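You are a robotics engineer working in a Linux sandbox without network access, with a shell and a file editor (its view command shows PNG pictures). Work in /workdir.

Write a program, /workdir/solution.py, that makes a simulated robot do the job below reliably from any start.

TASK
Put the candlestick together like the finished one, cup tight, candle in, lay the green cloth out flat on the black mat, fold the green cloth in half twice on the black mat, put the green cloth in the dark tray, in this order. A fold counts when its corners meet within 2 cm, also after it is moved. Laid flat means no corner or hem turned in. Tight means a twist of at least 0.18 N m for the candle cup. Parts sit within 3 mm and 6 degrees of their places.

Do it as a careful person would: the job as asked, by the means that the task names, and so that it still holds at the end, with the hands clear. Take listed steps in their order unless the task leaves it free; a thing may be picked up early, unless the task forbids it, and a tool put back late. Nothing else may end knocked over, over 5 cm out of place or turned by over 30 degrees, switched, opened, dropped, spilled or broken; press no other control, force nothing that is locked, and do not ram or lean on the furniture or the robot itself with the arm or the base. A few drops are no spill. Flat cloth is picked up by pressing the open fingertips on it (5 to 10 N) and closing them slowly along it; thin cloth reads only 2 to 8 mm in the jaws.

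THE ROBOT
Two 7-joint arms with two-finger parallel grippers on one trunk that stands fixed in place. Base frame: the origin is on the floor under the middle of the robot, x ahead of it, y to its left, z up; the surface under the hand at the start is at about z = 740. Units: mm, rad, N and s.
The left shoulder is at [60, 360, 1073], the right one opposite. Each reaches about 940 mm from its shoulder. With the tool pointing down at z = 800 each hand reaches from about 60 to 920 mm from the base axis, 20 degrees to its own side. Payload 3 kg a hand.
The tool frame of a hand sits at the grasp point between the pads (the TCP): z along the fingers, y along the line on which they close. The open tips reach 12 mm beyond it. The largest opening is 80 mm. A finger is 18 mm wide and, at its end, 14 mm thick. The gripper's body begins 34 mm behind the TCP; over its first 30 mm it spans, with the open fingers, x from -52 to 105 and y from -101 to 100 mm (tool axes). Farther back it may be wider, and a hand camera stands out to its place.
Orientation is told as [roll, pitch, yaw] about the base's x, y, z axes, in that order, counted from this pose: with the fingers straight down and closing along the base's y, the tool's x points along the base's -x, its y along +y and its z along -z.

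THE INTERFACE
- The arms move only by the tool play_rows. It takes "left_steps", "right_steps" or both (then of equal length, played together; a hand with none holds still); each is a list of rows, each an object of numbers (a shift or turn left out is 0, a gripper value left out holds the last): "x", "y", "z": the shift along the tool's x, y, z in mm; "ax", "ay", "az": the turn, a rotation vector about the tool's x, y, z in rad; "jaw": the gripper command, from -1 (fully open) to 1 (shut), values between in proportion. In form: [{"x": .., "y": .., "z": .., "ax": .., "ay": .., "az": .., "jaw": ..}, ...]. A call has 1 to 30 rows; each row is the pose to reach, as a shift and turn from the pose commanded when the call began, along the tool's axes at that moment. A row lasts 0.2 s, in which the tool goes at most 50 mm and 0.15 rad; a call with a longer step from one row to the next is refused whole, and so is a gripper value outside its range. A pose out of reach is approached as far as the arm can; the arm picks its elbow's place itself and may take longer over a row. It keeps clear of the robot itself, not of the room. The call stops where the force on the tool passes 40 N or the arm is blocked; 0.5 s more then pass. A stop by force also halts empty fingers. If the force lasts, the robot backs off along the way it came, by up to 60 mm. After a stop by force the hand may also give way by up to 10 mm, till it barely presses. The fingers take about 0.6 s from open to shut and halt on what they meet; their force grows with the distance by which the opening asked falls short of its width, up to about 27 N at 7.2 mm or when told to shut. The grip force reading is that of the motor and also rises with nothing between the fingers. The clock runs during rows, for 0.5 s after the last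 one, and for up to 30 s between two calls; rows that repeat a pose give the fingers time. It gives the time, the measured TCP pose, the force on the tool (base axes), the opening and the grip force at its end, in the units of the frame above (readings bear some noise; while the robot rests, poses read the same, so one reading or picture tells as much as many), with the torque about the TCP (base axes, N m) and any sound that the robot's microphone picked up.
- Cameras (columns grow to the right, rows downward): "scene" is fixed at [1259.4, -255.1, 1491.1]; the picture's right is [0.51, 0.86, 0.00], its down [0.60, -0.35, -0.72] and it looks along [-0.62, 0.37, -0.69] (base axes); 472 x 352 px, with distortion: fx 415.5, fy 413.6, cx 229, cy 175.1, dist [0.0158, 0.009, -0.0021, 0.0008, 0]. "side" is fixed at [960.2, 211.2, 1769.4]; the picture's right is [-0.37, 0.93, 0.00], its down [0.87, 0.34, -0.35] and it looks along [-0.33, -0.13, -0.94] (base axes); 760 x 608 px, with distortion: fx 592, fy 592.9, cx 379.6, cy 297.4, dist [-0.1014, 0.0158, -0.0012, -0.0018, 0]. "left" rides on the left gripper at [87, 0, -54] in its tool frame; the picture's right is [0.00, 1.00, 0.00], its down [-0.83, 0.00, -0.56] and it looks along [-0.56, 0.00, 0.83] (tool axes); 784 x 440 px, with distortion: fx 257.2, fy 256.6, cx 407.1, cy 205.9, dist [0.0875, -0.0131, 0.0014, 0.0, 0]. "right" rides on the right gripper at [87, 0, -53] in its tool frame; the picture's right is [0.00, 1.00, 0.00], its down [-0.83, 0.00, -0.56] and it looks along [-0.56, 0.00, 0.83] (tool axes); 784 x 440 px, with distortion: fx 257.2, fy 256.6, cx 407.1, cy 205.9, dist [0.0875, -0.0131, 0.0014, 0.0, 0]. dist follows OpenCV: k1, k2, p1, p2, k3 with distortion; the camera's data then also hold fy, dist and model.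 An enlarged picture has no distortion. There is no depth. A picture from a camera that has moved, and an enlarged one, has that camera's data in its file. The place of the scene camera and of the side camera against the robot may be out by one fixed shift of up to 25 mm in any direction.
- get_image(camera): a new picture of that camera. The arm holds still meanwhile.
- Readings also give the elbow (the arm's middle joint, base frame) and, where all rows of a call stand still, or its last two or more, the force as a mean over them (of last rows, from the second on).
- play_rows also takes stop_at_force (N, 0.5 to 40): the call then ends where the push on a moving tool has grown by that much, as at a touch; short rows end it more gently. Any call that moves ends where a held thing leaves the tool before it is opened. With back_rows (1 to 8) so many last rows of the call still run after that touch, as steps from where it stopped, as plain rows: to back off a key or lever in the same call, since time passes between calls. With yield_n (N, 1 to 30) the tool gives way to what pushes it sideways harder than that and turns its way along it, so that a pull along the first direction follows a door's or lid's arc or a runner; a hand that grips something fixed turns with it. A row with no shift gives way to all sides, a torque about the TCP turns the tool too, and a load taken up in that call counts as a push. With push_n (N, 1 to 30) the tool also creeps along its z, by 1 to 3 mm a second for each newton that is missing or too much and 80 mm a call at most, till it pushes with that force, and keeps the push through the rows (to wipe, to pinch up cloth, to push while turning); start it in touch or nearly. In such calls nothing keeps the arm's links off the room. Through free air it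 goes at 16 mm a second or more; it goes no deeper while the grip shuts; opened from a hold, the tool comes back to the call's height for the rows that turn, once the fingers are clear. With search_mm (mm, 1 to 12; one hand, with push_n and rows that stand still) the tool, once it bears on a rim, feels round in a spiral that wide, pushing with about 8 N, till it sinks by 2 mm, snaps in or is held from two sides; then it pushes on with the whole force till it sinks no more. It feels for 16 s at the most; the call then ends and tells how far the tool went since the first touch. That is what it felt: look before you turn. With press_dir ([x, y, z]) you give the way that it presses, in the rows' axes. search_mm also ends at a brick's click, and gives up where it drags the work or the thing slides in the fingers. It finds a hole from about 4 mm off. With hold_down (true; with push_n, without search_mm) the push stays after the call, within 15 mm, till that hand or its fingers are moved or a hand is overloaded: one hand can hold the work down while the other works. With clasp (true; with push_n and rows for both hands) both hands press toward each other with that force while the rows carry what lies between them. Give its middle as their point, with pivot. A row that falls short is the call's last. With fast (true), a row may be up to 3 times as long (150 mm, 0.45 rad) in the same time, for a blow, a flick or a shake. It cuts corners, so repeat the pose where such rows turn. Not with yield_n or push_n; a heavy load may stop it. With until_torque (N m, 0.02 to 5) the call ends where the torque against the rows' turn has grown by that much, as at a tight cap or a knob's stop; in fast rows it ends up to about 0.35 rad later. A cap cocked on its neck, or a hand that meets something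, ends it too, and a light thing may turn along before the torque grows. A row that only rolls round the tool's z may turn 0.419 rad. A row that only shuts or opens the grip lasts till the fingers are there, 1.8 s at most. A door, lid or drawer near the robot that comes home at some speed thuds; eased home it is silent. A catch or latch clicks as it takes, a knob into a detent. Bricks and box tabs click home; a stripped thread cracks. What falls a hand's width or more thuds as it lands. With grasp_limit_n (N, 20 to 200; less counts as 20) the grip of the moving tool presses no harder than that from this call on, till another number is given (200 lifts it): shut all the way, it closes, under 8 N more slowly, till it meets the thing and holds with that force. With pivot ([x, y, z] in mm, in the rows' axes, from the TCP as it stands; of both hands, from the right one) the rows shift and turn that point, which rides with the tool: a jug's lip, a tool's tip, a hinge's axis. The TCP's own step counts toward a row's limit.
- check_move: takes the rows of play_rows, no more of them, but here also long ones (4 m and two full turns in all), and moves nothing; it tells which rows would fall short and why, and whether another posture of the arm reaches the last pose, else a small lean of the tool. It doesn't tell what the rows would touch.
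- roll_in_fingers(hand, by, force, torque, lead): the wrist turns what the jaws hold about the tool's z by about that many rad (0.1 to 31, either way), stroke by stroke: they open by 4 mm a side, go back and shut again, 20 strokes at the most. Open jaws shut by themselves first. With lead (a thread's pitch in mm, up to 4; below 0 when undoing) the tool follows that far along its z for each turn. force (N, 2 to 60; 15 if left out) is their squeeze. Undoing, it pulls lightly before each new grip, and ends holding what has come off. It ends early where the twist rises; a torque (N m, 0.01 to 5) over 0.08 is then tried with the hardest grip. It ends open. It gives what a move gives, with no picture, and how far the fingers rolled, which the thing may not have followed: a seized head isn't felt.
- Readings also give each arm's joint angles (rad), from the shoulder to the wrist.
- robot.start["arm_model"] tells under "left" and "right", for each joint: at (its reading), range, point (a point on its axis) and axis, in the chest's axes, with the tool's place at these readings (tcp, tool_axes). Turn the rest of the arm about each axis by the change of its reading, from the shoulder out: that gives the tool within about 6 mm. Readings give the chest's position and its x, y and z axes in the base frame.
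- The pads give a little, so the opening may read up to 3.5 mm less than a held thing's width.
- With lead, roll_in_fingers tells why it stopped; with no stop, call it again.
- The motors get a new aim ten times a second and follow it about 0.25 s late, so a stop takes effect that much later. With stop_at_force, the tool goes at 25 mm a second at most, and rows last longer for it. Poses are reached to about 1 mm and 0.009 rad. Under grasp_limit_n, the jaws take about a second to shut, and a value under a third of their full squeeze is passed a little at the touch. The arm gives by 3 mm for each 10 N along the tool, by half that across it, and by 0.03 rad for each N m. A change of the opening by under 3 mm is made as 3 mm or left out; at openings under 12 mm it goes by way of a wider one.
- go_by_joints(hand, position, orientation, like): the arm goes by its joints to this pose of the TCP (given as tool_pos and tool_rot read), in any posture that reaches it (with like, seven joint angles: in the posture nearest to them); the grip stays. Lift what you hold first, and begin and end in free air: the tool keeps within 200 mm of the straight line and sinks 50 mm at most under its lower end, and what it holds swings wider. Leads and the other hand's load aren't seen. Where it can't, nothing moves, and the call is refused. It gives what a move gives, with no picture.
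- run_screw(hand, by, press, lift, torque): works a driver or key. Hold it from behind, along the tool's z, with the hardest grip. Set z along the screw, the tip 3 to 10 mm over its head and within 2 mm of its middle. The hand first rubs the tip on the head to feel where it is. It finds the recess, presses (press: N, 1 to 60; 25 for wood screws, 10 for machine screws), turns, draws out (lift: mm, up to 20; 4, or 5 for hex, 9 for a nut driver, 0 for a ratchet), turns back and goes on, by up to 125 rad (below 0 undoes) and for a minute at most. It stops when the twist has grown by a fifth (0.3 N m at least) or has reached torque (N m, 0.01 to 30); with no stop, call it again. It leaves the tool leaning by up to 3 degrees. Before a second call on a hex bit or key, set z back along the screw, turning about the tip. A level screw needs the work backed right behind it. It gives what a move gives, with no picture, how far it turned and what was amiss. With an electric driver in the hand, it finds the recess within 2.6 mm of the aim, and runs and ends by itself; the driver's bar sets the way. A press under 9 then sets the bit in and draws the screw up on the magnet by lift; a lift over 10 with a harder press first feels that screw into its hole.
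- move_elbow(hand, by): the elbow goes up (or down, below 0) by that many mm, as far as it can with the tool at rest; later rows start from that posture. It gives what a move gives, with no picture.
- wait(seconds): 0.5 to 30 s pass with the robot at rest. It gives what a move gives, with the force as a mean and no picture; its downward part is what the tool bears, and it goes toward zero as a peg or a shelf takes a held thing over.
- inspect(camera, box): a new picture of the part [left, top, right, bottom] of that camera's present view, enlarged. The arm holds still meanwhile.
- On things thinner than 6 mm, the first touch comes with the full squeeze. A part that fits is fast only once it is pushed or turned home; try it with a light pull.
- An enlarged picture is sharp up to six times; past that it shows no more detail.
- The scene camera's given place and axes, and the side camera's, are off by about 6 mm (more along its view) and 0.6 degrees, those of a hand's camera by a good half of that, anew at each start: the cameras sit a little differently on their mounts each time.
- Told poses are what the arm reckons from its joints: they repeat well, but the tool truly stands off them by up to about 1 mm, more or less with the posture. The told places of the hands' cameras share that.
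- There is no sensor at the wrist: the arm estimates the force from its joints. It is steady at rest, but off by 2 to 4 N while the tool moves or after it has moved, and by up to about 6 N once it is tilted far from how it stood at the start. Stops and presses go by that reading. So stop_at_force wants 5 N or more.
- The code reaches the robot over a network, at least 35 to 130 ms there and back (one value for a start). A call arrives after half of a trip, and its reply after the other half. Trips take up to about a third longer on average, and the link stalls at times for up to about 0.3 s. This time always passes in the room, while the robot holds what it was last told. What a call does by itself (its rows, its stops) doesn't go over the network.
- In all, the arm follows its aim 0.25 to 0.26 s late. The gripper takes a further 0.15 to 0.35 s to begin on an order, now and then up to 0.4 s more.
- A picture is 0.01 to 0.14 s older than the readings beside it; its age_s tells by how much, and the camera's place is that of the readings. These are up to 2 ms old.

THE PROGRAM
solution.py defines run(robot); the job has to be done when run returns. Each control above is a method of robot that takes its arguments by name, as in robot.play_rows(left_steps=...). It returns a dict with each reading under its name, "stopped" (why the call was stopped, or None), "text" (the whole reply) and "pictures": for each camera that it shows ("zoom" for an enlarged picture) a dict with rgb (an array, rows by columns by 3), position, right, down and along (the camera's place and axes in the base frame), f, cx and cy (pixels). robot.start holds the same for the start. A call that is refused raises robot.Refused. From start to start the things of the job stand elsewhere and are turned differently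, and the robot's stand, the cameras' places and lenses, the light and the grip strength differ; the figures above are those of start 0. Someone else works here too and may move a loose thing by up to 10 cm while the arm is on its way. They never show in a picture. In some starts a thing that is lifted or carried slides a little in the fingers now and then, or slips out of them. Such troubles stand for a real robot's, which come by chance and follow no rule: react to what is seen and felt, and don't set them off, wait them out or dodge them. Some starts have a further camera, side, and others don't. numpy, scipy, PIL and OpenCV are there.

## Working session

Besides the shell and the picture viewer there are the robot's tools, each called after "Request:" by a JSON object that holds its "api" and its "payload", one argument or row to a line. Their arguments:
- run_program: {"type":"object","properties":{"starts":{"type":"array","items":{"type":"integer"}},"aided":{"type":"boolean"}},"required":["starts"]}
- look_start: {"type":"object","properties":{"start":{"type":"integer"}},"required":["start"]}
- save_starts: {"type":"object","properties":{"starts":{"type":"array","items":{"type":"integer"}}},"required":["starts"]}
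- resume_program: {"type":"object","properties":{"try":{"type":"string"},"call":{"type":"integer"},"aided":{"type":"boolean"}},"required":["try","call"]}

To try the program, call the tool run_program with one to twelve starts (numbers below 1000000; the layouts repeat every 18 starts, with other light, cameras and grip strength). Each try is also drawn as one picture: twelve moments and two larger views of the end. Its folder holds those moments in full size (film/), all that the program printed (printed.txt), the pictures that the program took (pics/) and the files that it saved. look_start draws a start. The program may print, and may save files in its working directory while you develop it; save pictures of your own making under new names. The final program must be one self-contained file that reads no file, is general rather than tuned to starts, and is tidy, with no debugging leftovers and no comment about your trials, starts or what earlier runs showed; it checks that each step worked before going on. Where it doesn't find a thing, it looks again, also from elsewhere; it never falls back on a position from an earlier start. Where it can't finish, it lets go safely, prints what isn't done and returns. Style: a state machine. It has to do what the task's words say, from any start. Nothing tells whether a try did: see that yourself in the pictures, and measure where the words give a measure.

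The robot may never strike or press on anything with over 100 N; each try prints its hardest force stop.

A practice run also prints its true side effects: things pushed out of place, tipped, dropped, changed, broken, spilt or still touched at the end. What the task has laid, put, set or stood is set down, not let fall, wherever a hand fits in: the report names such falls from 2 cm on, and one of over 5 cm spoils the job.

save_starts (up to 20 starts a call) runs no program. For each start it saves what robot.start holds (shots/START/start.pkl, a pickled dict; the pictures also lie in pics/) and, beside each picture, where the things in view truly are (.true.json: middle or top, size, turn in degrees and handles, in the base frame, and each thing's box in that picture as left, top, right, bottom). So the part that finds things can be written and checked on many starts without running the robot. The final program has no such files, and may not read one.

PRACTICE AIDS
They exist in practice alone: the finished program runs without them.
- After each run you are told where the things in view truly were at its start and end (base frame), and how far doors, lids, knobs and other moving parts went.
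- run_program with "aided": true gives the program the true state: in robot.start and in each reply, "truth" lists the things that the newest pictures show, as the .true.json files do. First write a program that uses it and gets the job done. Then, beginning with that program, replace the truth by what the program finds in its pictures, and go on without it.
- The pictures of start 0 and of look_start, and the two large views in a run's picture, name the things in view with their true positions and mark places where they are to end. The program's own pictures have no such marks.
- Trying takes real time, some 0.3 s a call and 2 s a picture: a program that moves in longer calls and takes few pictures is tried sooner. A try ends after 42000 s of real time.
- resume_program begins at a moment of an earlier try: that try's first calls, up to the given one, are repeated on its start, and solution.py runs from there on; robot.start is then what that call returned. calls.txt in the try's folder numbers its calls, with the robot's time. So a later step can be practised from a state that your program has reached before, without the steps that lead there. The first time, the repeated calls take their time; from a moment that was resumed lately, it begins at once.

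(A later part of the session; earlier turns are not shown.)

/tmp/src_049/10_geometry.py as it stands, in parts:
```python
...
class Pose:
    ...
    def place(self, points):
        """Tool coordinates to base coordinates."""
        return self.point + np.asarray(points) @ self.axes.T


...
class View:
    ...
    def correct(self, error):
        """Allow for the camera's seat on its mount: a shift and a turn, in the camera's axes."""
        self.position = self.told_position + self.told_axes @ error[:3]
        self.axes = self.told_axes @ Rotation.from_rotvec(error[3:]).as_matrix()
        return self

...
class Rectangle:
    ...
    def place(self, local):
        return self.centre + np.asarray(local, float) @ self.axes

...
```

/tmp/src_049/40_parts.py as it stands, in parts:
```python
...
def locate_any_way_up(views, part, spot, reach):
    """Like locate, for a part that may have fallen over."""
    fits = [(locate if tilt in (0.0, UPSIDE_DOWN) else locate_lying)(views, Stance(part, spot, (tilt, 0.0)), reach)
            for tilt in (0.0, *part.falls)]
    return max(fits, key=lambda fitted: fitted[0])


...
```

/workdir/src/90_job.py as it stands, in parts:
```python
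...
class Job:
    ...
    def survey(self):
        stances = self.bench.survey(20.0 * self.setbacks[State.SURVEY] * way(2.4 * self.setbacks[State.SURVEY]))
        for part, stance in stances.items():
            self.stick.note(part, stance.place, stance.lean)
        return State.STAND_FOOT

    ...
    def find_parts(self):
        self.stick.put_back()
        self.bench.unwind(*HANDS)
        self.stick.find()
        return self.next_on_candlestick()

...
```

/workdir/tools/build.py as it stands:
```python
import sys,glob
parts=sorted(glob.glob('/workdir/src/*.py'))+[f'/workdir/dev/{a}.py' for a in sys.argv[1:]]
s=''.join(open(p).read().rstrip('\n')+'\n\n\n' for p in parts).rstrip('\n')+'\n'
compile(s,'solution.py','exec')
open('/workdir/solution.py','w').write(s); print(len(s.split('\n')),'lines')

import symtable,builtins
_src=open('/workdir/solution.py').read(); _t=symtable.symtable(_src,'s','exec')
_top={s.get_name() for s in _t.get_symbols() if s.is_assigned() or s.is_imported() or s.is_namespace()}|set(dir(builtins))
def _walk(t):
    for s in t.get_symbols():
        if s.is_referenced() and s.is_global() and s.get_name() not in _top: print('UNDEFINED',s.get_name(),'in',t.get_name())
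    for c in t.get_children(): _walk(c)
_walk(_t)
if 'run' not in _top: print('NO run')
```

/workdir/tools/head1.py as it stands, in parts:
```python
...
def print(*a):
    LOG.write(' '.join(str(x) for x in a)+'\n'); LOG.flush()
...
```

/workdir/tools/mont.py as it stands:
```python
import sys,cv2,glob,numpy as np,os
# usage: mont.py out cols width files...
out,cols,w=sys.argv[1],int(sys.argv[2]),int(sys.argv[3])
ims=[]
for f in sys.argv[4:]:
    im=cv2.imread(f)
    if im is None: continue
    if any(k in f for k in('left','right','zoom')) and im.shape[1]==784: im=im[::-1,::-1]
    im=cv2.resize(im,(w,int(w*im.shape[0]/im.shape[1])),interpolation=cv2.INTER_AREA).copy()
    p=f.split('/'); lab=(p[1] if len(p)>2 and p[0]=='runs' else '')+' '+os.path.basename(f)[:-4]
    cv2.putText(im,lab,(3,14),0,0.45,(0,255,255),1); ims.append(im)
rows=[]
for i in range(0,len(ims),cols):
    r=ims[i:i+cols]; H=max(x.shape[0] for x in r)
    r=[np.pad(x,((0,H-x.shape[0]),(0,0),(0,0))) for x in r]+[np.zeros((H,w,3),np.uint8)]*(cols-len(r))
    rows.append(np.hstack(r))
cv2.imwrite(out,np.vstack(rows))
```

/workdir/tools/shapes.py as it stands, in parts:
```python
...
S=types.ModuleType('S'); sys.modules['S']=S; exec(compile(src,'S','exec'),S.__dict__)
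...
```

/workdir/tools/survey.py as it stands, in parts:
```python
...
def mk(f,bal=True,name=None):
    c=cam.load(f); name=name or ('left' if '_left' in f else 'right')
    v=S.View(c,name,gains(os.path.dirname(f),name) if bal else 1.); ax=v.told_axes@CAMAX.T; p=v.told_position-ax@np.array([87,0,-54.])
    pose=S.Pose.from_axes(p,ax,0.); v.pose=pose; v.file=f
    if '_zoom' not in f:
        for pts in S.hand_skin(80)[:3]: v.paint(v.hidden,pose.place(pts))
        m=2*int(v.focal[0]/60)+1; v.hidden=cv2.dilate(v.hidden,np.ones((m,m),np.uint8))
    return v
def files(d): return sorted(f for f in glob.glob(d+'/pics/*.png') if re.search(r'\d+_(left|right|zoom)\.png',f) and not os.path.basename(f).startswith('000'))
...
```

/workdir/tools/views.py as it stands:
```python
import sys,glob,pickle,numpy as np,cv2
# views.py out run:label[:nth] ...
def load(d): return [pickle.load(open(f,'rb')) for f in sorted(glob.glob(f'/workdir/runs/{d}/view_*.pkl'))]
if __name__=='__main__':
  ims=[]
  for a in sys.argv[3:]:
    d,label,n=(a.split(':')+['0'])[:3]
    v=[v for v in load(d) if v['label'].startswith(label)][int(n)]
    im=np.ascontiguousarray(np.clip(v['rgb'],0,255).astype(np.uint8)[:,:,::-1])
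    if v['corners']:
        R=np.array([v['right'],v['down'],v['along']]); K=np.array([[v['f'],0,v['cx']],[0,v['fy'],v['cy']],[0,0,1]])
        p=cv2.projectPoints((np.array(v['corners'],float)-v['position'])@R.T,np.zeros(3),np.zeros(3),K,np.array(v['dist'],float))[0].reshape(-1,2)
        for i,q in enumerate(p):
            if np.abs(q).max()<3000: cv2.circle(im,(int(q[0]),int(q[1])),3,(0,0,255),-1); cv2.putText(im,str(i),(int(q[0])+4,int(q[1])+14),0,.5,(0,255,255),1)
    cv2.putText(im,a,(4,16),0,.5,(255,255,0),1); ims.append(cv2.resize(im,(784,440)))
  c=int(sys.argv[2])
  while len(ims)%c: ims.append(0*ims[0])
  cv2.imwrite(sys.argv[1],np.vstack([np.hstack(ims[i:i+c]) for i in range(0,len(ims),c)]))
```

View /tmp/m91.png

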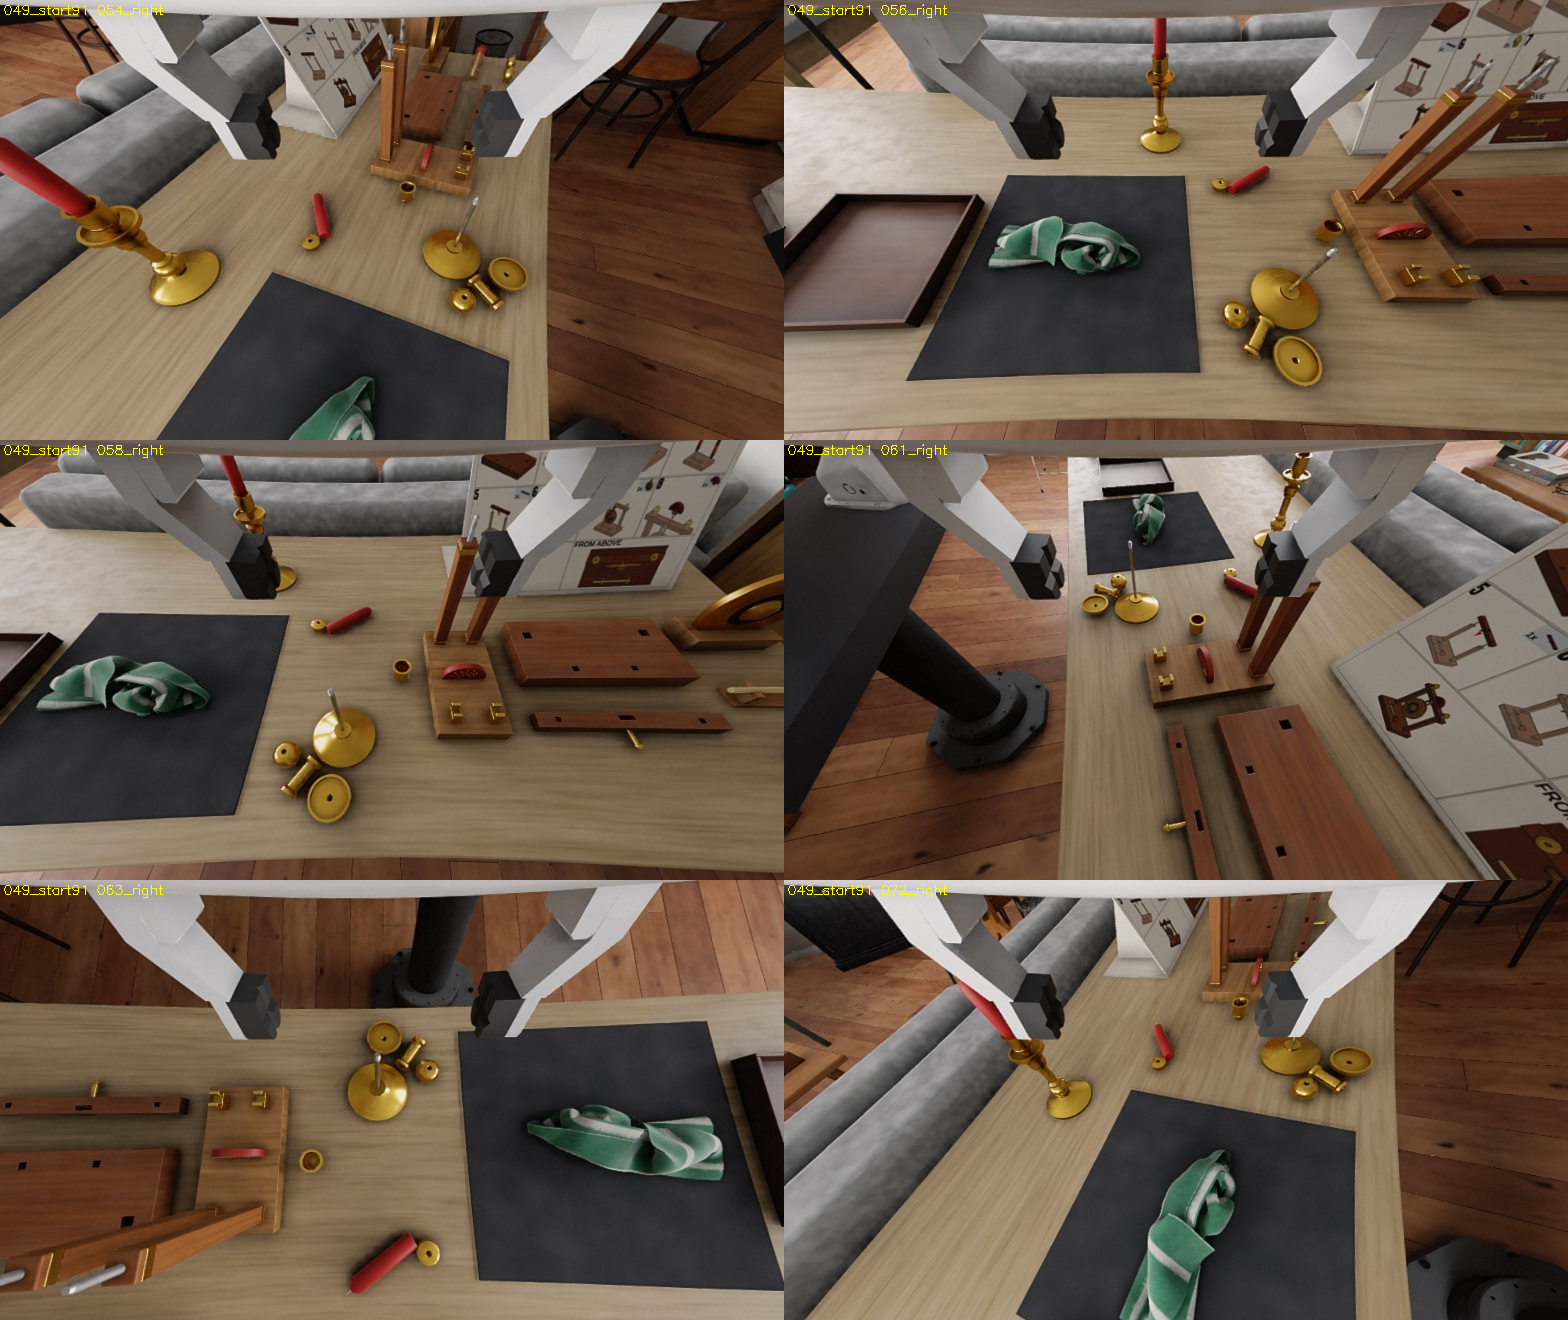

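```bash
cd /workdir; sed -n 1,330p src/60_candlestick.py
```

```text
# ---------------------------------------------------------------------------------------------------------------
# The candlestick
# ---------------------------------------------------------------------------------------------------------------

@dataclass
class Grasp:
    pose: Pose
    opening: float
    width: float  # that the fingers should find
    righting: np.ndarray = dataclasses.field(default_factory=lambda: np.zeros(2))  # the lean it can take off a part
    merit: float = 0.0
    room: float = 0.0


class CandlestickWork:
    """Stands the foot clear of the mat and builds on it, all with the right hand."""

    SEAT = {BALL: 28.0, STEM: 54.0, COLLAR: 104.0, PAN: 120.0, CUP: 131.0, CANDLE: 146.0}  # over the table
    LOOK = 215.0  # the TCP's height over the table when it locates a part
    PALM = 31.0  # the rod may reach this far into the hand
    THREAD = 24.0  # the cup turns this far before it begins to get tight
    CUP_TRAVEL = 4.0  # and sinks so much meanwhile
    SLID = 24.0  # a held part may have slid so far down in the fingers
    PRESS = 20.0  # on the cup: it lets the foot stand a twist of 0.3 N m before it turns along
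    TWIST = 0.21

    def __init__(self, bench):
        self.bench, self.arms = bench, bench.arms
        self.stances = {}  # of the foot and the loose parts
        self.stack = []  # what is on the foot
        self.held = None
        self.load = np.zeros((0, 3))  # the held part's rings, in the tool frame
        self.width = 0.0
        self.over_foot = None  # the part that would land on the foot if it slipped now
        self.foot_placed = False
        self.close_error = np.zeros(3)  # what the camera errs by at close range, in its own axes
        self.screwed = 0.0
        self.tight = False

    @property
    def hand(self):
        return self.arms.aim["right"]

    def holds(self):
        return abs(self.arms.width("right") - self.width) < 3.0

    def check_hold(self):
        if self.held and not self.holds():
            raise Setback("the " + self.held.name + " slipped out of the fingers")

    def move(self, *poses, **options):
        stopped = self.arms.move("right", *poses, **options)
        self.check_hold()
        if stopped:
            raise Setback("the right hand was stopped")

    # Where the parts are -----------------------------------------------------------------------------------------

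    def shape(self, part):
        """The foot's outline takes in the brass that is on it."""
        steps = list(part.profile)
        for upper in [upper for upper in self.stack if part is FOOT and upper.colour is brass]:
            seat = self.SEAT[upper] + self.CUP_TRAVEL * max(0.0, 1.0 - self.screwed / self.THREAD) * (upper is CUP)
            raised = [(seat + height, radius) for height, radius in upper.profile]
            steps += [step for step in raised if step[0] >= steps[-1][0] and step != steps[-1]]
        return dataclasses.replace(part, profile=tuple(steps))

    def note(self, part, place, lean=(0.0, 0.0)):
        """Keep a part's stance, and the room that it takes up."""
        stance = self.stances[part] = Stance(self.shape(part), self.bench.spot(place), lean)
        if stance.tilt:
            top = stance.points[..., 2].max() - self.bench.table_z
            heights = np.linspace(0.2, 0.8, math.ceil(part.height / 15.0)) * part.height
            self.bench.standing[part.name] = [(stance.on_axis(height)[:2], part.radius + 2.0, top) for height in heights]
            return
        profile = stance.part.profile
        cylinders = [(max(low[1], high[1]), high[0]) for low, high in zip(profile, profile[1:])]
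        if part is FOOT:
            cylinders += [(ROD_RADIUS, ROD_TOP)] + [(CANDLE.radius, self.SEAT[CANDLE] + WICK_TOP)] * (CANDLE in self.stack)
        if part is CANDLE:
            cylinders.append((2.0, WICK_TOP))
        self.bench.standing[part.name] = [(stance.place, radius, top) for radius, top in cylinders
                                          if not any(wider >= radius and taller > top for wider, taller in cylinders)]

    def forget(self, part):
        self.stances.pop(part, None)
        self.bench.standing.pop(part.name, None)

    def find(self):
        """Look for the foot and the loose parts, also from other places if need be."""
        wanted = {self.shape(part): part for part in PARTS if part not in self.stack}
        for shift in ((0.0, 0.0), (0.0, 130.0), (-30.0, -60.0)):
            found = find_parts(self.bench.look_beside_mat(shift), list(wanted), self.bench.table_z, self.bench.taken)
            for shape, stance in found.items():
                self.note(wanted[shape], stance.place, stance.lean)
            missing = [part for shape, part in wanted.items() if shape not in found]
            if not missing:
                self.over_foot = None
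                return
        if missing != [self.over_foot]:
            raise Setback("not to be seen: " + ", ".join(part.name for part in missing))
        self.seat(self.over_foot)

    def sight(self, part, reach, any_way_up=False):
        """Locate a part in an enlarged picture from where the hand is.  Tells how far off it was."""
        stance = self.stances[part]
        view = self.arms.zoom("right", stance.points.reshape(-1, 1, 3) + (reach + 5.0) * SQUARE)
        view.position = view.position - self.arms.lens("right").axes @ self.close_error
        fit, seen = (locate_any_way_up([view], stance.part, stance.spot, reach) if any_way_up
                     else locate([view], stance, reach))
        if fit < (0.33 if part is FOOT else 0.45):
            raise Setback("the " + part.name + " is not where it was")
        self.note(part, seen.place, seen.lean)
        return norm(seen.place - stance.place)

    def sight_from_above(self, part, pose):
        for _ in range(3):
            before = self.stances[part].place
            self.travel(pose)
            if self.sight(part, 14.0, True) < 5.0:
                return
            pose = pose.moved(at(self.stances[part].place - before, 0.0))
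        raise Setback("the " + part.name + " does not stay in its place")

    def true_up_camera(self):
        """Seen from opposite sides the foot must be in one place: that tells the camera's error at this range."""
        views = []
        here = Pose(self.stances[FOOT].spot + self.LOOK * UP, self.hand.yaw)
        turned = [here.turned(turn) for turn in (-math.pi, math.pi, -2.5, 2.5)]
        for pose in (here, max(turned, key=lambda pose: yaw_allowed("right", pose))):
            self.sight_from_above(FOOT, pose)
            views.append((self.stances[FOOT].place, self.arms.pose("right").axes))
        (first, first_axes), (second, second_axes) = views
        error = np.linalg.solve((first_axes - second_axes)[:2, :2], first - second)
        if norm(error) < 4.0:
            shift = at(second_axes[:2, :2] @ error, 0.0)
            self.close_error += self.arms.lens("right").axes.T @ shift
            self.note(FOOT, second - shift[:2])

    # Choosing a grasp --------------------------------------------------------------------------------------------

    def leaning_poses(self, point, ahead, tilts, opening):
        """Poses that lean one way and close level on a point, raised a little if the table demands it."""
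        ground = self.bench.spot(point)[2]
        highest = max(point[2], ground + 10.0) + 7.5
        low = heading("right", point) + YAW_RANGE["right"][0]
        for flip, tilt in itertools.product((0.0, math.pi), tilts):
            pose = Pose(point, low + (ahead + flip - low) % (2 * math.pi), tilt * way(ahead))
            pose = pose.at_height(max(point[2], self.bench.resting(pose, opening, ground, 1.2).point[2]))
            if pose.point[2] < highest and yaw_allowed("right", pose) and reach_left("right", pose) >= 0.0:
                yield pose

    def standing_grasps(self, stance):
        """From straight above if the arm reaches that far, else leaning outward as little as may be."""
        part, out = stance.part, heading("right", stance.place)
        point = stance.on_axis(part.grip)
        poses = [Pose(point, out + turn) for turn in np.arange(*YAW_RANGE["right"], 0.17)]
        if reach_left("right", poses[0]) < 6.0:
            poses = [pose.moved(at(-4.0 * pose.lean, 0.0)) for turn in (0.0, -0.2, 0.2, -0.45, 0.45)
                     for pose in self.leaning_poses(point, out + turn, np.arange(0.1, 0.82, 0.05), 40.0)]
        return [Grasp(pose, part.width + spare, part.width, merit=0.2 * spare + 6.0 * min(pose.axes[2, 0], 0.0)
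                      - (0.5 * norm(pose.lean) or 0.8 * abs(pose.yaw - self.hand.yaw)))
                for pose in poses for spare in (20.0, 12.0)]

    def fallen_grasps(self, stance):
        """Best across the axis and leaning toward the bottom, for then the hand can right the part by leaning back."""
        part, bottom = stance.part, angle_of(stance.lean)
        height, width = part.waist
        if stance.tilt > 3.0:
            ways = [(angle, height, width, 0.0, True) for angle in np.arange(0.0, 6.2, 0.39)]
        else:
            ways = [(bottom + back + skew, height, width, skew, not skew and (part.reversible or not back))
                    for back in (0.0, math.pi) for skew in (0.0, -0.4, 0.4, -0.75, 0.75)]
            ways += [(bottom + side, part.height / 2, part.height, 0.2, False)
                     for side in (-ON_SIDE, ON_SIDE) if part.height < 60.0]
        grasps = []
        for ahead, height, width, skew, rights in ways:
            opening = min(width + 16.0 + 0.6 * part.height * abs(skew), 80.0)
            tilts = (0.0, 0.2, 0.4, 0.6, 0.8) + (0.44, 0.47, 0.5, 0.53, 0.56, 0.7, 0.85) * rights
            for pose in self.leaning_poses(stance.on_axis(height), ahead, tilts, opening):
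                turn = self.righting(stance, pose, way(ahead), opening) if rights else 0.0
                merit = 9.0 * turn - 6.0 * abs(skew) - max(norm(pose.lean), turn - norm(pose.lean))
                grasps.append(Grasp(pose, opening, width, turn * way(ahead), merit))
        return grasps

    def righting(self, stance, pose, ahead, opening):
        """How much of a quarter turn the hand can give a part and still set it down; nought if too little."""
        load = (stance.points - pose.point) @ pose.axes
        for turn in np.arange(min(stance.tilt, ON_SIDE), ON_SIDE - stance.part.slack - 0.01, -0.04):
            after = Pose(np.zeros(3), pose.yaw, pose.lean - turn * ahead)
            if self.bench.resting(after, opening, after.place(load)[..., 2].min(), 1.0).point[2] <= 0.0:
                return turn
        return 0.0

    def grasps(self, stance, ignore=()):
        """The grasps of a part, best first: with room all round."""
        grasps = self.fallen_grasps(stance) if stance.tilt else self.standing_grasps(stance)
        for grasp in grasps:
            grasp.room = self.bench.room_for("right", grasp.pose, grasp.opening, (stance.part.name, *ignore))
            grasp.merit += (min(grasp.room, 14.0) - 30.0 * (grasp.room < 4.0)
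                            + 0.3 * min(reach_left("right", grasp.pose), 10.0))
        return sorted(grasps, key=lambda grasp: -grasp.merit)

    def room_to_grasp(self, stance, ignore=()):
        return next((grasp.room for grasp in self.grasps(stance, ignore)), -math.inf)

    # Moving the parts --------------------------------------------------------------------------------------------

    def travel(self, goal, opening=None):
        """Up, across and down to a pose, no higher than is needed to keep the hand and its load clear of things."""
        bench, start = self.bench, self.hand
        width = max(self.arms.width("right"), opening or 0.0)
        load = self.load.reshape(-1, 3)[::2]
        count = math.ceil(max(norm((goal.point - start.point)[:2]) / 25.0, start.angle_to(goal) / 0.25)) + 1
        level = max(start.point[2], goal.point[2])
        for z in [*np.arange(level, bench.table_z + bench.CRUISE, 25.0), max(level, bench.table_z + bench.CRUISE)]:
            across = [start.blend(goal, share).at_height(z) for share in np.linspace(0.0, 1.0, count + 1)]
            swept = (np.r_[hand_points(pose, width), forearm_points("right", pose), pose.place(load)] for pose in across)
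            if all(bench.room(points) >= 12.0 and points[:, 2].min() > bench.table_z + 10.0 for points in swept):
                break
        step = 32.0 if self.held else 40.0
        path = [drawn_in("right", pose.at_height(z), 0.0) for pose in (start, goal)] + [goal]
        if abs(goal.yaw - start.yaw) > 0.6 and norm(path[1].point - path[0].point) < 8.0:
            self.move(path.pop(0), step=step, width=opening)
            self.arms.roll("right", goal.yaw - self.hand.yaw)
        moves = [pose for before, pose in zip([self.hand] + path, path)
                 if norm(pose.point - before.point) + pose.angle_to(before) > 1e-3]
        if moves:
            self.move(*moves, step=step, width=opening)

    def choose_grasp(self, part):
        for grasp in self.grasps(self.stances[part])[:12]:
            above = grasp.pose.moved(UP * 60.0)
            if grasp.room >= 2.0 and (not self.stances[part].tilt or self.arms.can_follow({"right": [above, grasp.pose]})):
                return grasp
        raise Setback("there is no room to grasp the " + part.name)

    def look_pose(self, part, grasp):
        """From where the camera sees a part well, on the way to a grasp."""
        pose, table_z = grasp.pose, self.bench.table_z
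        upright = Pose(at(pose.point, table_z + self.LOOK), pose.yaw)
        if reach_left("right", upright) > 6.0:
            return upright
        return pose.at_height(table_z + self.bench.CRUISE).moved(at(-250.0 * pose.lean, 0.0))

    def pick(self, part):
        """Look at the part from above and once more from close by, then take it."""
        arms = self.arms
        before, grasp = self.stances[part], self.choose_grasp(part)
        arms.jaws(grasp.opening, "right")
        self.sight_from_above(part, self.look_pose(part, grasp))
        stance = self.stances[part]
        if stance.tilt or before.tilt or norm(stance.place - before.place) > 3.0:
            grasp = self.choose_grasp(part)
        else:
            grasp.pose = grasp.pose.moved(stance.spot - before.spot)
        top = stance.points[..., 2].max() if stance.tilt else stance.spot[2] + {FOOT: ROD_TOP, CANDLE: WICK_TOP}.get(part, part.height)
        self.travel(grasp.pose.at_height(self.hand.point[2]), grasp.opening)
        self.move(grasp.pose.at_height(top + TIP + 12.0))
        if self.sight(part, 8.0) > 4.5:
            raise Setback("the " + part.name + " was moved")
        arms.move("right", grasp.pose, step=5.0, stop_at_force=9.0)
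        if self.hand.point[2] > grasp.pose.point[2] + 2.5:
            raise Setback("the fingers came down on something")
        if not grasp.pose.lean.any() and not stance.tilt:
            arms.centre("right", np.zeros(3), stance.place)
        arms.jaws(0.0, "right", grasp_limit_n=200.0)
        self.width = arms.width("right")
        if not -4.0 < self.width - grasp.width < (18.0 if stance.tilt else 4.0):
            self.let_go(grasp.opening)
            raise Setback("the fingers missed the " + part.name)
        pose = arms.pose("right")
        gripped = stance.on_axis(part.waist[0] if stance.tilt else part.grip)
        self.held, self.load = part, (stance.points - pose.point) @ pose.axes
        self.load[..., 1] -= pose.axes[:, 1] @ (gripped - pose.point)
        self.forget(part)
        self.move(self.hand.moved(UP * 12.0), step=12.0)
        return grasp

    def over(self, place, height, pose=None):
        """The pose, turned like a given one or the present one, that has the held part at a height over a place."""
        low, high = heading("right", place) + np.array(YAW_RANGE["right"])
        pose = pose or self.hand.swung(np.clip(self.hand.yaw, low - 0.05, high + 0.05) - self.hand.yaw)
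        points = self.load @ pose.axes.T
        return pose.to(self.bench.spot(place) + height * UP - at(points.mean((0, 1)), points[..., 2].min()))

    def let_go(self, opening):
        self.arms.jaws(opening, "right")
        self.held, self.load = None, np.zeros((0, 3))
        self.arms.move("right", self.hand.moved(UP * 30.0), step=15.0)
        self.move(self.hand.at_height(max(self.hand.point[2] + 20.0, self.bench.table_z + self.LOOK)))

    def lean_of_load(self, pose):
        """The held part's lean, were the hand in this pose."""
        bottom = unit(pose.axes @ (self.load[0] - self.load[-1]).mean(0))
        bottom *= -1.0 if self.held.reversible and bottom[2] > 0.7 else 1.0
        tilt = math.acos(np.clip(-bottom[2], -1.0, 1.0))
        nearest = min((0.0, *self.held.falls), key=lambda rest: abs(rest - tilt) - 0.2 * (rest == 0.0))
        return nearest * way(angle_of(bottom))

    def ways_down(self, turned, fallen, suits, wish, enough):
        """Places for the held part and poses of the hand that fit there, best first."""
        bench, part = self.bench, self.held
        radius = max(part.radius, part.height / 2) + 15.0 if fallen else part.radius
        swings = [turned.swung(angle) for angle in sorted(np.arange(-4.8, 4.9, 0.4), key=abs)] if fallen else [None]
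        tried = np.zeros((0, 2))
        for place in bench.free_places(radius, wish, enough):
            near = 480.0 < norm(place - SHOULDER["right"][:2]) < 775.0
            if not near or np.any(np.linalg.norm(tried - place, axis=1) < 18.0) or not suits(place):
                continue
            tried = np.r_[tried, [place]]
            for pose in (self.over(place, 0.0, swing) for swing in swings):
                outward = pose.lean @ way(heading("right", place)) >= 0.5 * norm(pose.lean) - 0.3
                if (outward and (yaw_allowed("right", pose) or not fallen) and reach_left("right", pose) >= 5.0
                        and bench.room_for("right", pose, min(self.width + 18.0, 80.0)) >= 10.0):
                    yield place, pose

    def set_down(self, righting=(0.0, 0.0), suits=lambda place: True, wish=None, enough=45.0):
        """Put the held part down where it can be grasped well, having turned it toward upright as told."""
        part, arms = self.held, self.arms
        shoulder = SHOULDER["right"][:2]
        turned = Pose(self.hand.point, self.hand.yaw, self.hand.lean - righting)
        fallen = bool(norm(righting) or self.lean_of_load(turned).any())
        if wish is None:
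            wish = shoulder + (640.0 if fallen else 700.0) * unit(self.hand.point[:2] - shoulder)

        def will_do(place, pose):
            stance = Stance(part, self.bench.spot(place), self.lean_of_load(pose))
            grasp = next(iter(self.grasps(stance)), None)
            return (grasp and grasp.room >= 10.0 and (not stance.tilt or grasp.righting.any())
```

```bash
cd /workdir; sed -n 330,563p src/60_candlestick.py; cat tools/survey.py | head -40; cat tools/head1.py; grep -a "^mat\|^table" runs/049_start91/log.txt
```

```text
            return (grasp and grasp.room >= 10.0 and (not stance.tilt or grasp.righting.any())
                    and (not fallen or arms.can_follow({"right": [pose.moved(UP * 60.0), pose]})))

        options = list(itertools.islice(self.ways_down(turned, fallen, suits, wish, enough), 60))
        if not options:
            raise Setback("there is no free place for the " + part.name)
        place, pose = next((option for option in options if will_do(*option)), options[0])
        self.travel(self.over(place, self.SLID, pose))
        arms.move("right", self.over(place, 4.0), step=5.0, stop_at_force=9.0)
        arms.move("right", self.over(place, -1.5), step=1.5, stop_at_force=6.0)
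        self.note(part, arms.pose("right").place(self.load).mean((0, 1)), self.lean_of_load(self.hand))
        self.let_go(min(self.width + 18.0, 80.0))
        if fallen:
            self.find()

    def clear_way(self, part):
        """Where there is no room to grasp a part, move aside another that is in the way, or else drag it free."""
        stance = self.stances[part]
        room = self.room_to_grasp(stance)
        if room >= 4.0:
            return
        for other in [other for other in self.stances if other not in (part, FOOT)]:
            if self.room_to_grasp(stance, (other.name,)) >= 4.0 and self.room_to_grasp(self.stances[other]) >= 2.0:
                grasp = self.grasps(stance, (other.name,))[0]
                taken = KDTree(hand_points(grasp.pose, grasp.opening)[:, :2])
                self.set_down(self.pick(other).righting, lambda place: taken.query(place)[0] > other.radius + 30.0)
                return
        if room < 2.0 and part is not FOOT:
            self.drag_free(part)

    def pressing_poses(self, stance):
        """The roomiest poses that have the lowest edge of the shut fingertips on top of a part."""
        bench, top = self.bench, at(stance.place, stance.points[..., 2].max())
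        out, rated = heading("right", top), []
        leans = [tilt * way(out + aside) for tilt in (0.3, 0.55, 0.8, 1.0) for aside in (0.0, -0.6, 0.6)]
        for lean, turn in itertools.product([np.zeros(2)] + leans, np.arange(*YAW_RANGE["right"], 0.3)):
            tips = hand_points(Pose(np.zeros(3), out + turn, lean), 0.0, slice(2))
            pose = Pose(top - tips[tips[:, 2] < tips[:, 2].min() + 1.0].mean(0), out + turn, lean)
            if reach_left("right", pose) > 2.0 and bench.resting(pose, 0.0, bench.mat_z).point[2] < pose.point[2]:
                rated.append((bench.room_for("right", pose, 0.0, (stance.part.name,)), pose))
        rated.sort(key=lambda pair: 12.0 * norm(pair[1].lean) - min(pair[0], 15.0))
        return [pose for room, pose in rated if room >= 3.0][:8]

    def way_out(self, stance):
        """A short stroke that takes a part to where it can be grasped, and the pose in which it begins."""
        bench, ignore, poses = self.bench, (stance.part.name,), self.pressing_poses(stance)
        body = stance.points.reshape(-1, 3)[::3]
        for far in (35.0, 60.0, 90.0):
            strokes = [at(np.outer(np.linspace(0.0, far, 6), way(angle)), 0.0) for angle in np.arange(0.0, 6.2, 0.39)]
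            rated = [([bench.room(body + step, ignore) for step in steps], steps) for steps in strokes]
            for rooms, steps in sorted(rated, key=lambda pair: -sum(pair[0])):
                goal = Stance(stance.part, stance.spot + steps[-1], stance.lean)
                if (min(rooms[1:]) < min(rooms[0] + 1.0, 3.0) or norm(goal.place - SHOULDER["right"][:2]) > 850.0
                        or not bench.grid.lookup(bench.top, goal.place - [40.0, 0.0], False)):
                    continue
                pose = next((pose for pose in poses if reach_left("right", pose.moved(steps[-1])) > 0.0 and all(
                    bench.room_for("right", pose.moved(step), 0.0, ignore) >= 3.0 for step in steps)), None)
                if pose and self.room_to_grasp(goal) >= 8.0:
                    return pose, steps[-1]
        raise Setback("the " + stance.part.name + " is hemmed in or out of reach")

    def drag_free(self, part):
        """Press the shut fingers on a part and draw it to where it can be grasped."""
        pose, stroke = self.way_out(self.stances[part])
        self.arms.jaws(0.0, "right")
        self.travel(pose.moved(UP * 15.0))
        self.arms.move("right", pose.moved(-UP * 4.0), step=2.0, stop_at_force=6.0)
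        self.arms.move("right", self.hand.moved(stroke), step=5.0, push_n=7.0, press_dir=(-UP @ pose.axes).tolist())
        self.bench.rise("right")
        self.find()

    def take(self, part):
        """Get a part upright into the upright hand, fetching it nearer and righting it first if need be."""
        for _ in range(6):
            self.clear_way(part)
            grasp = self.pick(part)
            if not grasp.pose.lean.any() and not self.lean_of_load(self.hand).any():
                return
            self.set_down(grasp.righting)
        raise Setback("the " + part.name + " could not be taken upright")

    def put_back(self):
        """After a setback: what the hand still holds is put on the table."""
        if self.held and self.holds():
            self.bench.rise("right")
            self.set_down()
        self.held, self.load = None, np.zeros((0, 3))
        self.arms.jaws(min(self.arms.width("right") + 16.0, 80.0), "right")
        self.bench.rise("right")

    # Building ----------------------------------------------------------------------------------------------------

    def suits_foot(self, place, room=15.0):
        """Whether the finished candlestick would be out of the way of the work on the mat, with room round it."""
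        bench = self.bench
        poses = [Pose(at(place, bench.table_z + 140.0), yaw) for yaw in np.arange(0.0, 6.2, 0.7)]
        return (bench.mat.outside(place) > 155.0 + 5.0 * room and place[1] < bench.mat.centre[1]
                and all(bench.room_for("right", pose, 50.0, (FOOT.name,)) >= room for pose in poses))

    def foot_stands_clear(self):
        """Once the collar is on, the foot cannot be carried by its rod any more and has to do where it is."""
        return self.foot_placed and (COLLAR in self.stack or self.suits_foot(self.stances[FOOT].place, 4.0))

    def stand_foot(self):
        self.take(FOOT)
        self.set_down(suits=self.suits_foot, wish=self.bench.mat.centre + [-150.0, -480.0], enough=20.0)
        self.true_up_camera()
        self.foot_placed = True

    def bottom(self):
        """How high the held part's bottom is over the foot's."""
        return self.arms.pose("right").place(self.load[0].mean(0))[2] - self.stances[FOOT].spot[2]

    def lower(self, entry, end, deep):
        """Lower the held part onto the rod or into the cup, feeling for the way in where it stays on the rim."""
        arms, self.over_foot = self.arms, self.held
        above = entry + self.SLID
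        self.sight_from_above(FOOT, self.over(self.stances[FOOT].place, max(self.LOOK - self.held.grip, above)))
        place = self.stances[FOOT].place
        self.move(self.over(place, above), step=30.0)
        arms.move("right", self.over(place, entry + 10.0), step=5.0, stop_at_force=7.0)
        arms.centre("right", self.load[0].mean(0), place)
        if self.sight(FOOT, 6.0) > 3.5:
            raise Setback("the foot was moved")
        self.note(FOOT, place)
        for feeling in ({}, {}, {"search_mm": 5.0}, {"search_mm": 5.0}):
            arms.move("right", self.hand.moved(UP * (end - self.bottom())), step=4.0, stop_at_force=7.0)
            self.check_hold()
            if self.bottom() < deep:
                return
            arms.play({"right": [self.hand] * 2}, push_n=7.0, **feeling)
        if not self.has_caught():
            raise Setback("the " + self.held.name + " did not go in")

    def has_caught(self):
        """Whether a light pull finds the held part fast on the foot, as when it has slid in the fingers and so is
        deeper than it seems."""
        start = self.hand
        self.arms.move("right", start.moved(UP * 7.0), step=2.0, rest=3)
        caught = self.arms.force("right")[2] < -6.0
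        if caught:
            self.arms.move("right", start, step=2.0, stop_at_force=20.0)
        return caught

    def seat(self, part):
        """From now on the part belongs to the foot."""
        self.forget(part)
        self.stack.append(part)
        self.held = self.over_foot = None
        self.note(FOOT, self.stances[FOOT].place)

    def thread(self, part):
        """Slide a part down the rod as far as the hand can follow it."""
        self.take(part)
        end = max(self.SEAT[part] - 2.0, ROD_TOP - self.PALM - part.grip)
        self.lower(ROD_TOP, end, min(end + 12.0, ROD_TOP - 11.0))
        self.seat(part)
        self.let_go(part.width + 18.0)

    def yaw_range(self):
        return heading("right", self.stances[FOOT].place) + np.array(YAW_RANGE["right"])

    def set_on_cup(self):
        """Set the cup on the rod's thread and give it a first turn."""
        self.take(CUP)
        self.travel(Pose(self.stances[FOOT].spot + self.LOOK * UP, self.yaw_range()[1]))
        self.lower(ROD_TOP, self.SEAT[CUP] - 2.0, ROD_TOP - 3.5)
        self.seat(CUP)
        self.turn_cup(2 * math.pi, self.PRESS)
        self.let_go(CUP.width + 18.0)

    def grip_cup(self):
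        """Take the cup anew, with the wrist wound back."""
        arms, high = self.arms, self.yaw_range()[1]
        arms.jaws(CUP.width + 20.0, "right")
        self.sight_from_above(FOOT, Pose(self.stances[FOOT].spot + self.LOOK * UP, high))
        self.move(Pose(self.stances[FOOT].spot + (self.SEAT[CUP] + CUP.grip + 2.0) * UP, high), step=15.0)
        arms.centre("right", np.zeros(3), self.stances[FOOT].place)
        arms.jaws(0.0, "right")
        if abs(arms.width("right") - CUP.width) > 4.0:
            raise Setback("the fingers missed the cup")

    def turn_cup(self, angle, press):
        """Turn the cup under pressure, no farther than the wrist goes."""
        arms, before = self.arms, self.hand.yaw
        if arms.force("right")[2] < press - 6.0:
            arms.play({"right": [self.hand] * 4}, push_n=press)
        arms.roll("right", max(-angle, self.yaw_range()[0] - before), 0.3, push_n=press)
        self.screwed += before - self.hand.yaw
        self.note(FOOT, self.stances[FOOT].place)

    def twist_cup(self):
        """Turn the cup on in small steps under pressure.  Tells whether the twist shows it to be tight."""
        lowest = self.stances[FOOT].spot[2] + self.SEAT[CUP] + CUP.grip - 8.0
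        twists = []
        while self.hand.yaw > self.yaw_range()[0] + 0.2 and self.hand.point[2] > lowest:
            self.turn_cup(0.2, self.PRESS)
            twists.append(self.arms.twist("right"))
            if len(twists) >= 5 and np.mean(twists[-5:]) > self.TWIST:
                return True
        return len(twists) >= 3 and np.mean(twists[-3:]) > self.TWIST

    def tighten_cup(self):
        for _ in range(12):
            self.grip_cup()
            if self.screwed < self.THREAD - 0.5:
                self.turn_cup(self.THREAD - self.screwed, 6.0)
            else:
                self.tight = self.twist_cup()
            self.let_go(CUP.width + 20.0)
            if self.tight:
                return
        raise Setback("the cup does not get tight")

    def put_in_candle(self):
        self.take(CANDLE)
        self.lower(self.SEAT[CUP] + CUP.height, self.SEAT[CANDLE] - 2.0, self.SEAT[CANDLE] + 10.0)
        self.arms.play({"right": [self.hand] * 6}, push_n=15.0)
        self.seat(CANDLE)
        self.let_go(CANDLE.width + 18.0)

    def check_candle(self):
        """The candle must be seen standing on the foot's axis, as deep as the cup lets it."""
        hidden = self.SEAT[CUP] + CUP.height - self.SEAT[CANDLE]
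        profile = tuple((max(height - hidden, 0.0), radius) for height, radius in CANDLE.profile)
        for yaw in (self.hand.yaw, 0.0, 1.5):
            self.sight_from_above(FOOT, Pose(self.stances[FOOT].spot + self.bench.CRUISE * UP, yaw))
            seated = Stance(dataclasses.replace(CANDLE, profile=profile),
                            self.stances[FOOT].spot + (self.SEAT[CANDLE] + hidden) * UP)
            fit, seen = locate([self.arms.zoom("right", seated.points.reshape(-1, 1, 3) + 12.0 * SQUARE)], seated, 8.0)
            if fit > 0.4 and norm(seen.place - seated.place) < 4.5:
                return
        self.over_foot = self.stack.pop()
        raise Setback("the candle does not stand in the cup")
exec(open('/workdir/tools/shapes.py').read())
import re,os,cam
np.set_printoptions(suppress=True,precision=1,linewidth=200)
CAMAX=np.array([[0,1,0],[-.83,0,-.56],[-.56,0,.83]]).T; CAMAX=S.Rotation.from_matrix(CAMAX).as_matrix()
import functools
@functools.cache
def gains(d,name):
    v=mk(f'{d}/000_{name}.png',False); return v.white_balance([v.pose.place(c) for c in S.hand_solids(80.)[:2]])
def mk(f,bal=True,name=None):
    c=cam.load(f); name=name or ('left' if '_left' in f else 'right')
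    v=S.View(c,name,gains(os.path.dirname(f),name) if bal else 1.); ax=v.told_axes@CAMAX.T; p=v.told_position-ax@np.array([87,0,-54.])
    pose=S.Pose.from_axes(p,ax,0.); v.pose=pose; v.file=f
    if '_zoom' not in f:
        for pts in S.hand_skin(80)[:3]: v.paint(v.hidden,pose.place(pts))
        m=2*int(v.focal[0]/60)+1; v.hidden=cv2.dilate(v.hidden,np.ones((m,m),np.uint8))
    return v
def files(d): return sorted(f for f in glob.glob(d+'/pics/*.png') if re.search(r'\d+_(left|right|zoom)\.png',f) and not os.path.basename(f).startswith('000'))
def survey_views(d,n=11,first=0): return [mk(f) for f in files(d)[first:first+n]]
def table_z(d):
    m=re.search(r'^table ([\d.]+)',open(d+'/log.txt').read(),re.M); return float(m.group(1)) if m else 740.
import numpy as np, cv2, time, pickle
from scipy.spatial.transform import Rotation as Rot
np.set_printoptions(suppress=True,precision=3,linewidth=200)
R0=np.diag([-1.,1,-1])
LOG=open('log.txt','w')
def print(*a):
    LOG.write(' '.join(str(x) for x in a)+'\n'); LOG.flush()
def rot_of(rpy): return Rot.from_euler('xyz',rpy).as_matrix()@R0
def rpy_of(R): return Rot.from_matrix(R@R0).as_euler('xyz')
def tool(yaw,tilt=0,toward=0):
    ax=np.array([np.sin(toward),-np.cos(toward),0])
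    return Rot.from_rotvec(ax*tilt).as_matrix()@rot_of([0,0,yaw])
def jaw_of(w): return float(np.clip(1-w/40,-1,1))
def project(c,P):
    P=np.asarray(P,float); d=P-c['position']
    z=d@c['along']; x=d@c['right']/z; y=d@c['down']/z
    if 'dist' in c:
        k1,k2,p1,p2,k3=c['dist']; r2=x*x+y*y; g=1+r2*(k1+r2*(k2+r2*k3))
        x,y=x*g+2*p1*x*y+p2*(r2+2*x*x), y*g+p1*(r2+2*y*y)+2*p2*x*y
    return np.stack([c['cx']+c['f']*x,c['cy']+c.get('fy',c['f'])*y],-1)
class Bot:
    def __init__(s,robot):
        s.r=robot; s.last=robot.start; s.t0=time.time()
    def pose(s,h): return np.array(s.last[h+'_tool_pos'],float),rot_of(s.last[h+'_tool_rot'])
    def count(s,h,p,R,step):
        p0,Q=s.pose(h)
        return max(1,int(np.ceil(max(np.linalg.norm(np.array(p,float)-p0)/step,np.linalg.norm(Rot.from_matrix(Q.T@R).as_rotvec())/0.14))))
    def row(s,h,p,R,jaw=None):
        p0,Q=s.pose(h)
        d=Q.T@(np.array(p,float)-p0); rv=Rot.from_matrix(Q.T@R).as_rotvec()
        r=dict(zip(('x','y','z','ax','ay','az'),map(float,np.r_[d,rv])))
        if jaw is not None: r['jaw']=jaw
        return r
    def rows(s,h,p,R,n,jaw=None):
        r=s.row(h,p,R,jaw)
        return [{k:(v*i/n if k!='jaw' else v) for k,v in r.items()} for i in range(1,n+1)]
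    def play(s,**k):
        return s.show(s.r.play_rows(**k),[h for h in ('left','right') if h+'_steps' in k])
    def show(s,r,hands):
        s.last=L=r
        for h in hands:
            print(' ',h[0],L[h+'_tool_pos'],L[h+'_tool_rot'],'F',L[h+'_ft_force'],'T',L[h+'_torque'],'w',L[h+'_width'],L[h+'_gripper_force'],'t',L['clock'],round(time.time()-s.t0))
        extra=[l for l in s.last['text'].split('\n') if not l.startswith(('clock','left_','right_','chest','left joints','right joints'))]
        if extra: print('   >',extra)
        return s.last
    def move(s,h,p,R=None,step=45,w=None,**k):
        if R is None: R=s.pose(h)[1]
        n=s.count(h,p,R,step)
        return s.play(**{h+'_steps':s.rows(h,p,R,n,None if w is None else jaw_of(w))},**k)
    def both(s,pl,Rl,pr,Rr,step=45,**k):
        n=max(s.count('left',pl,Rl,step),s.count('right',pr,Rr,step))
        return s.play(left_steps=s.rows('left',pl,Rl,n),right_steps=s.rows('right',pr,Rr,n),**k)
    def grip(s,h,w,**k):
        return s.play(**{h+'_steps':[{'jaw':jaw_of(w)}]},**k)
    def pic(s,cam):
        r=s.r.get_image(camera=cam)
        s.truth={t['name']:t for t in r.get('truth',[])}
        if 'green cloth' in s.truth: print('   cloth',s.truth['green cloth']['own_corners'],s.truth['green cloth']['lies_open'])
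        return r['pictures'][cam]
    def zoom(s,c,cam,P,w):
        u,v=project(c,P); H,W=c['rgb'].shape[:2]; h=w*H/W
        u=np.clip(u,w/2,W-w/2); v=np.clip(v,h/2,H-h/2)
        return s.r.inspect(camera=cam,box=[int(u-w/2),int(v-h/2),int(u+w/2),int(v+h/2)])['pictures']['zoom']

STARTS=[[546.9, 179.5, 1081.0], [503.3, 237.9, 984.0], [531.1, 264.3, 994.3], [599.8, 357.1, 1027.2], [628.7, 208.8, 1005.8], [649.5, 241.4, 1083.2], [544.0, 266.3, 1034.1], [646.2, 227.4, 1089.8], [591.4, 168.0, 984.3], [476.9, 203.0, 1015.7], [470.5, 206.8, 1028.1], [578.8, 224.2, 1091.5], [488.5, 215.4, 990.8], [652.1, 199.1, 1008.7], [555.9, 170.2, 1036.3], [479.8, 198.8, 1085.2], [625.7, 274.0, 1054.8], [611.1, 245.1, 990.0]]
def which(robot): return int(np.argmin(np.linalg.norm(np.array(STARTS)-robot.start['left_tool_pos'],axis=1)))
def shut(b,h,**k):
    for i in range(4):
        r=b.play(**{h+'_steps':[{'jaw':1}]},**k)
        if r['stopped'] is None: break

def settle(b,h,p,R,n=3):
    for i in range(n):
        q,Q=b.pose(h)
        if np.linalg.norm(q-p)<0.35 and np.linalg.norm(Rot.from_matrix(Q.T@R).as_rotvec())<0.005: break
        b.move(h,p,R)
mat Rectangle(centre=array([760. ,  89.4]), size=array([359.4, 359.3]), yaw=np.float64(-0.00047997967506747323)) {'left': array([ 3.6, -2.6,  4.6, -2.5, -0.4,  0.5]), 'right': array([ 0.1, -0.4, -5.4,  0.6,  1.4,  9.7])}
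table 740.4 Rectangle(centre=array([753.8, 397.5]), size=array([222.5, 225. ]), yaw=0.0)
```

```bash
cd /workdir; python tools/build.py >/dev/null; cat tools/shapes.py | head -12; cat > /tmp/t91.py <<'E'
exec(open('/workdir/tools/survey.py').read())
import time
d='/workdir/runs/049_start91'; fs=files(d); z=740.4
fs=[f for f in fs if '_right' in f and int(os.path.basename(f)[:3])>=54]
err=np.array([0.1,-0.4,-5.4,0.0006,0.0014,0.0097])
for b in range(3):
    V=[mk(f).correct(err) for f in fs[5*b:5*b+5]]
    t=time.process_time(); found=S.find_parts(V,list(S.PARTS),z)
    print(b,round(time.process_time()-t,1),{p.name:(s.place.round().tolist(),round(s.tilt,2)) for p,s in found.items()})
    fit,st=S.locate_any_way_up(V,S.STEM,np.array([621,-168,z]),6.0); print('   stem at truth',round(fit,2),st.place,st.lean)
E
python /tmp/t91.py
```

```text
import sys,glob,json,pickle,numpy as np,cv2,types,importlib.util,subprocess
sys.path.insert(0,'/workdir/tools')
from views import load
src=''.join(open(f).read() for f in sorted(glob.glob('/workdir/src/*.py')))
S=types.ModuleType('S'); sys.modules['S']=S; exec(compile(src,'S','exec'),S.__dict__)
def view(v):
    w=S.View(dict(v,dist=list(v['dist'])),'x'); w.hidden=v['hidden']; return w
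def shape(v,around=None):
    return S.Shape.seen_in(view(v),746.,np.mean(v['corners'],0)[:2] if around is None else around)
0 16.3 {'foot': ([679.0, -222.0], 0.0), 'ball': ([650.0, -144.0], 0.0), 'collar': ([905.0, -157.0], 0.0), 'drip pan': ([596.0, -209.0], 0.0), 'cup': ([784.0, -312.0], 0.0), 'candle': ([914.0, -213.0], 1.57)}
   stem at truth 0.37 [ 620.3 -171. ] [ 1.2 -1. ]
1 14.7 {'foot': ([679.0, -221.0], 0.0), 'ball': ([650.0, -143.0], 0.0), 'collar': ([904.0, -158.0], 0.0), 'drip pan': ([596.0, -209.0], 0.0), 'cup': ([784.0, -312.0], 0.0), 'candle': ([914.0, -213.0], 1.57)}
   stem at truth 0.4 [ 620.8 -170.3] [-1.2  1. ]
2 16.4 {'foot': ([679.0, -221.0], 0.0), 'ball': ([650.0, -144.0], 0.0), 'collar': ([904.0, -157.0], 0.0), 'drip pan': ([596.0, -210.0], 0.0), 'cup': ([784.0, -311.0], 0.0), 'candle': ([914.0, -213.0], 1.57)}
   stem at truth 0.36 [ 620.3 -171.2] [-1.2  1. ]
```

```bash
cd /workdir; python tools/mont.py /tmp/m84.png 6 300 runs/049_start84/top_{08,10,12,13,14,15,17,18,19,21,22,23,24,25,26,27,28,29,30,31,32,33,34,35}.png
```

```text
(no output)
```

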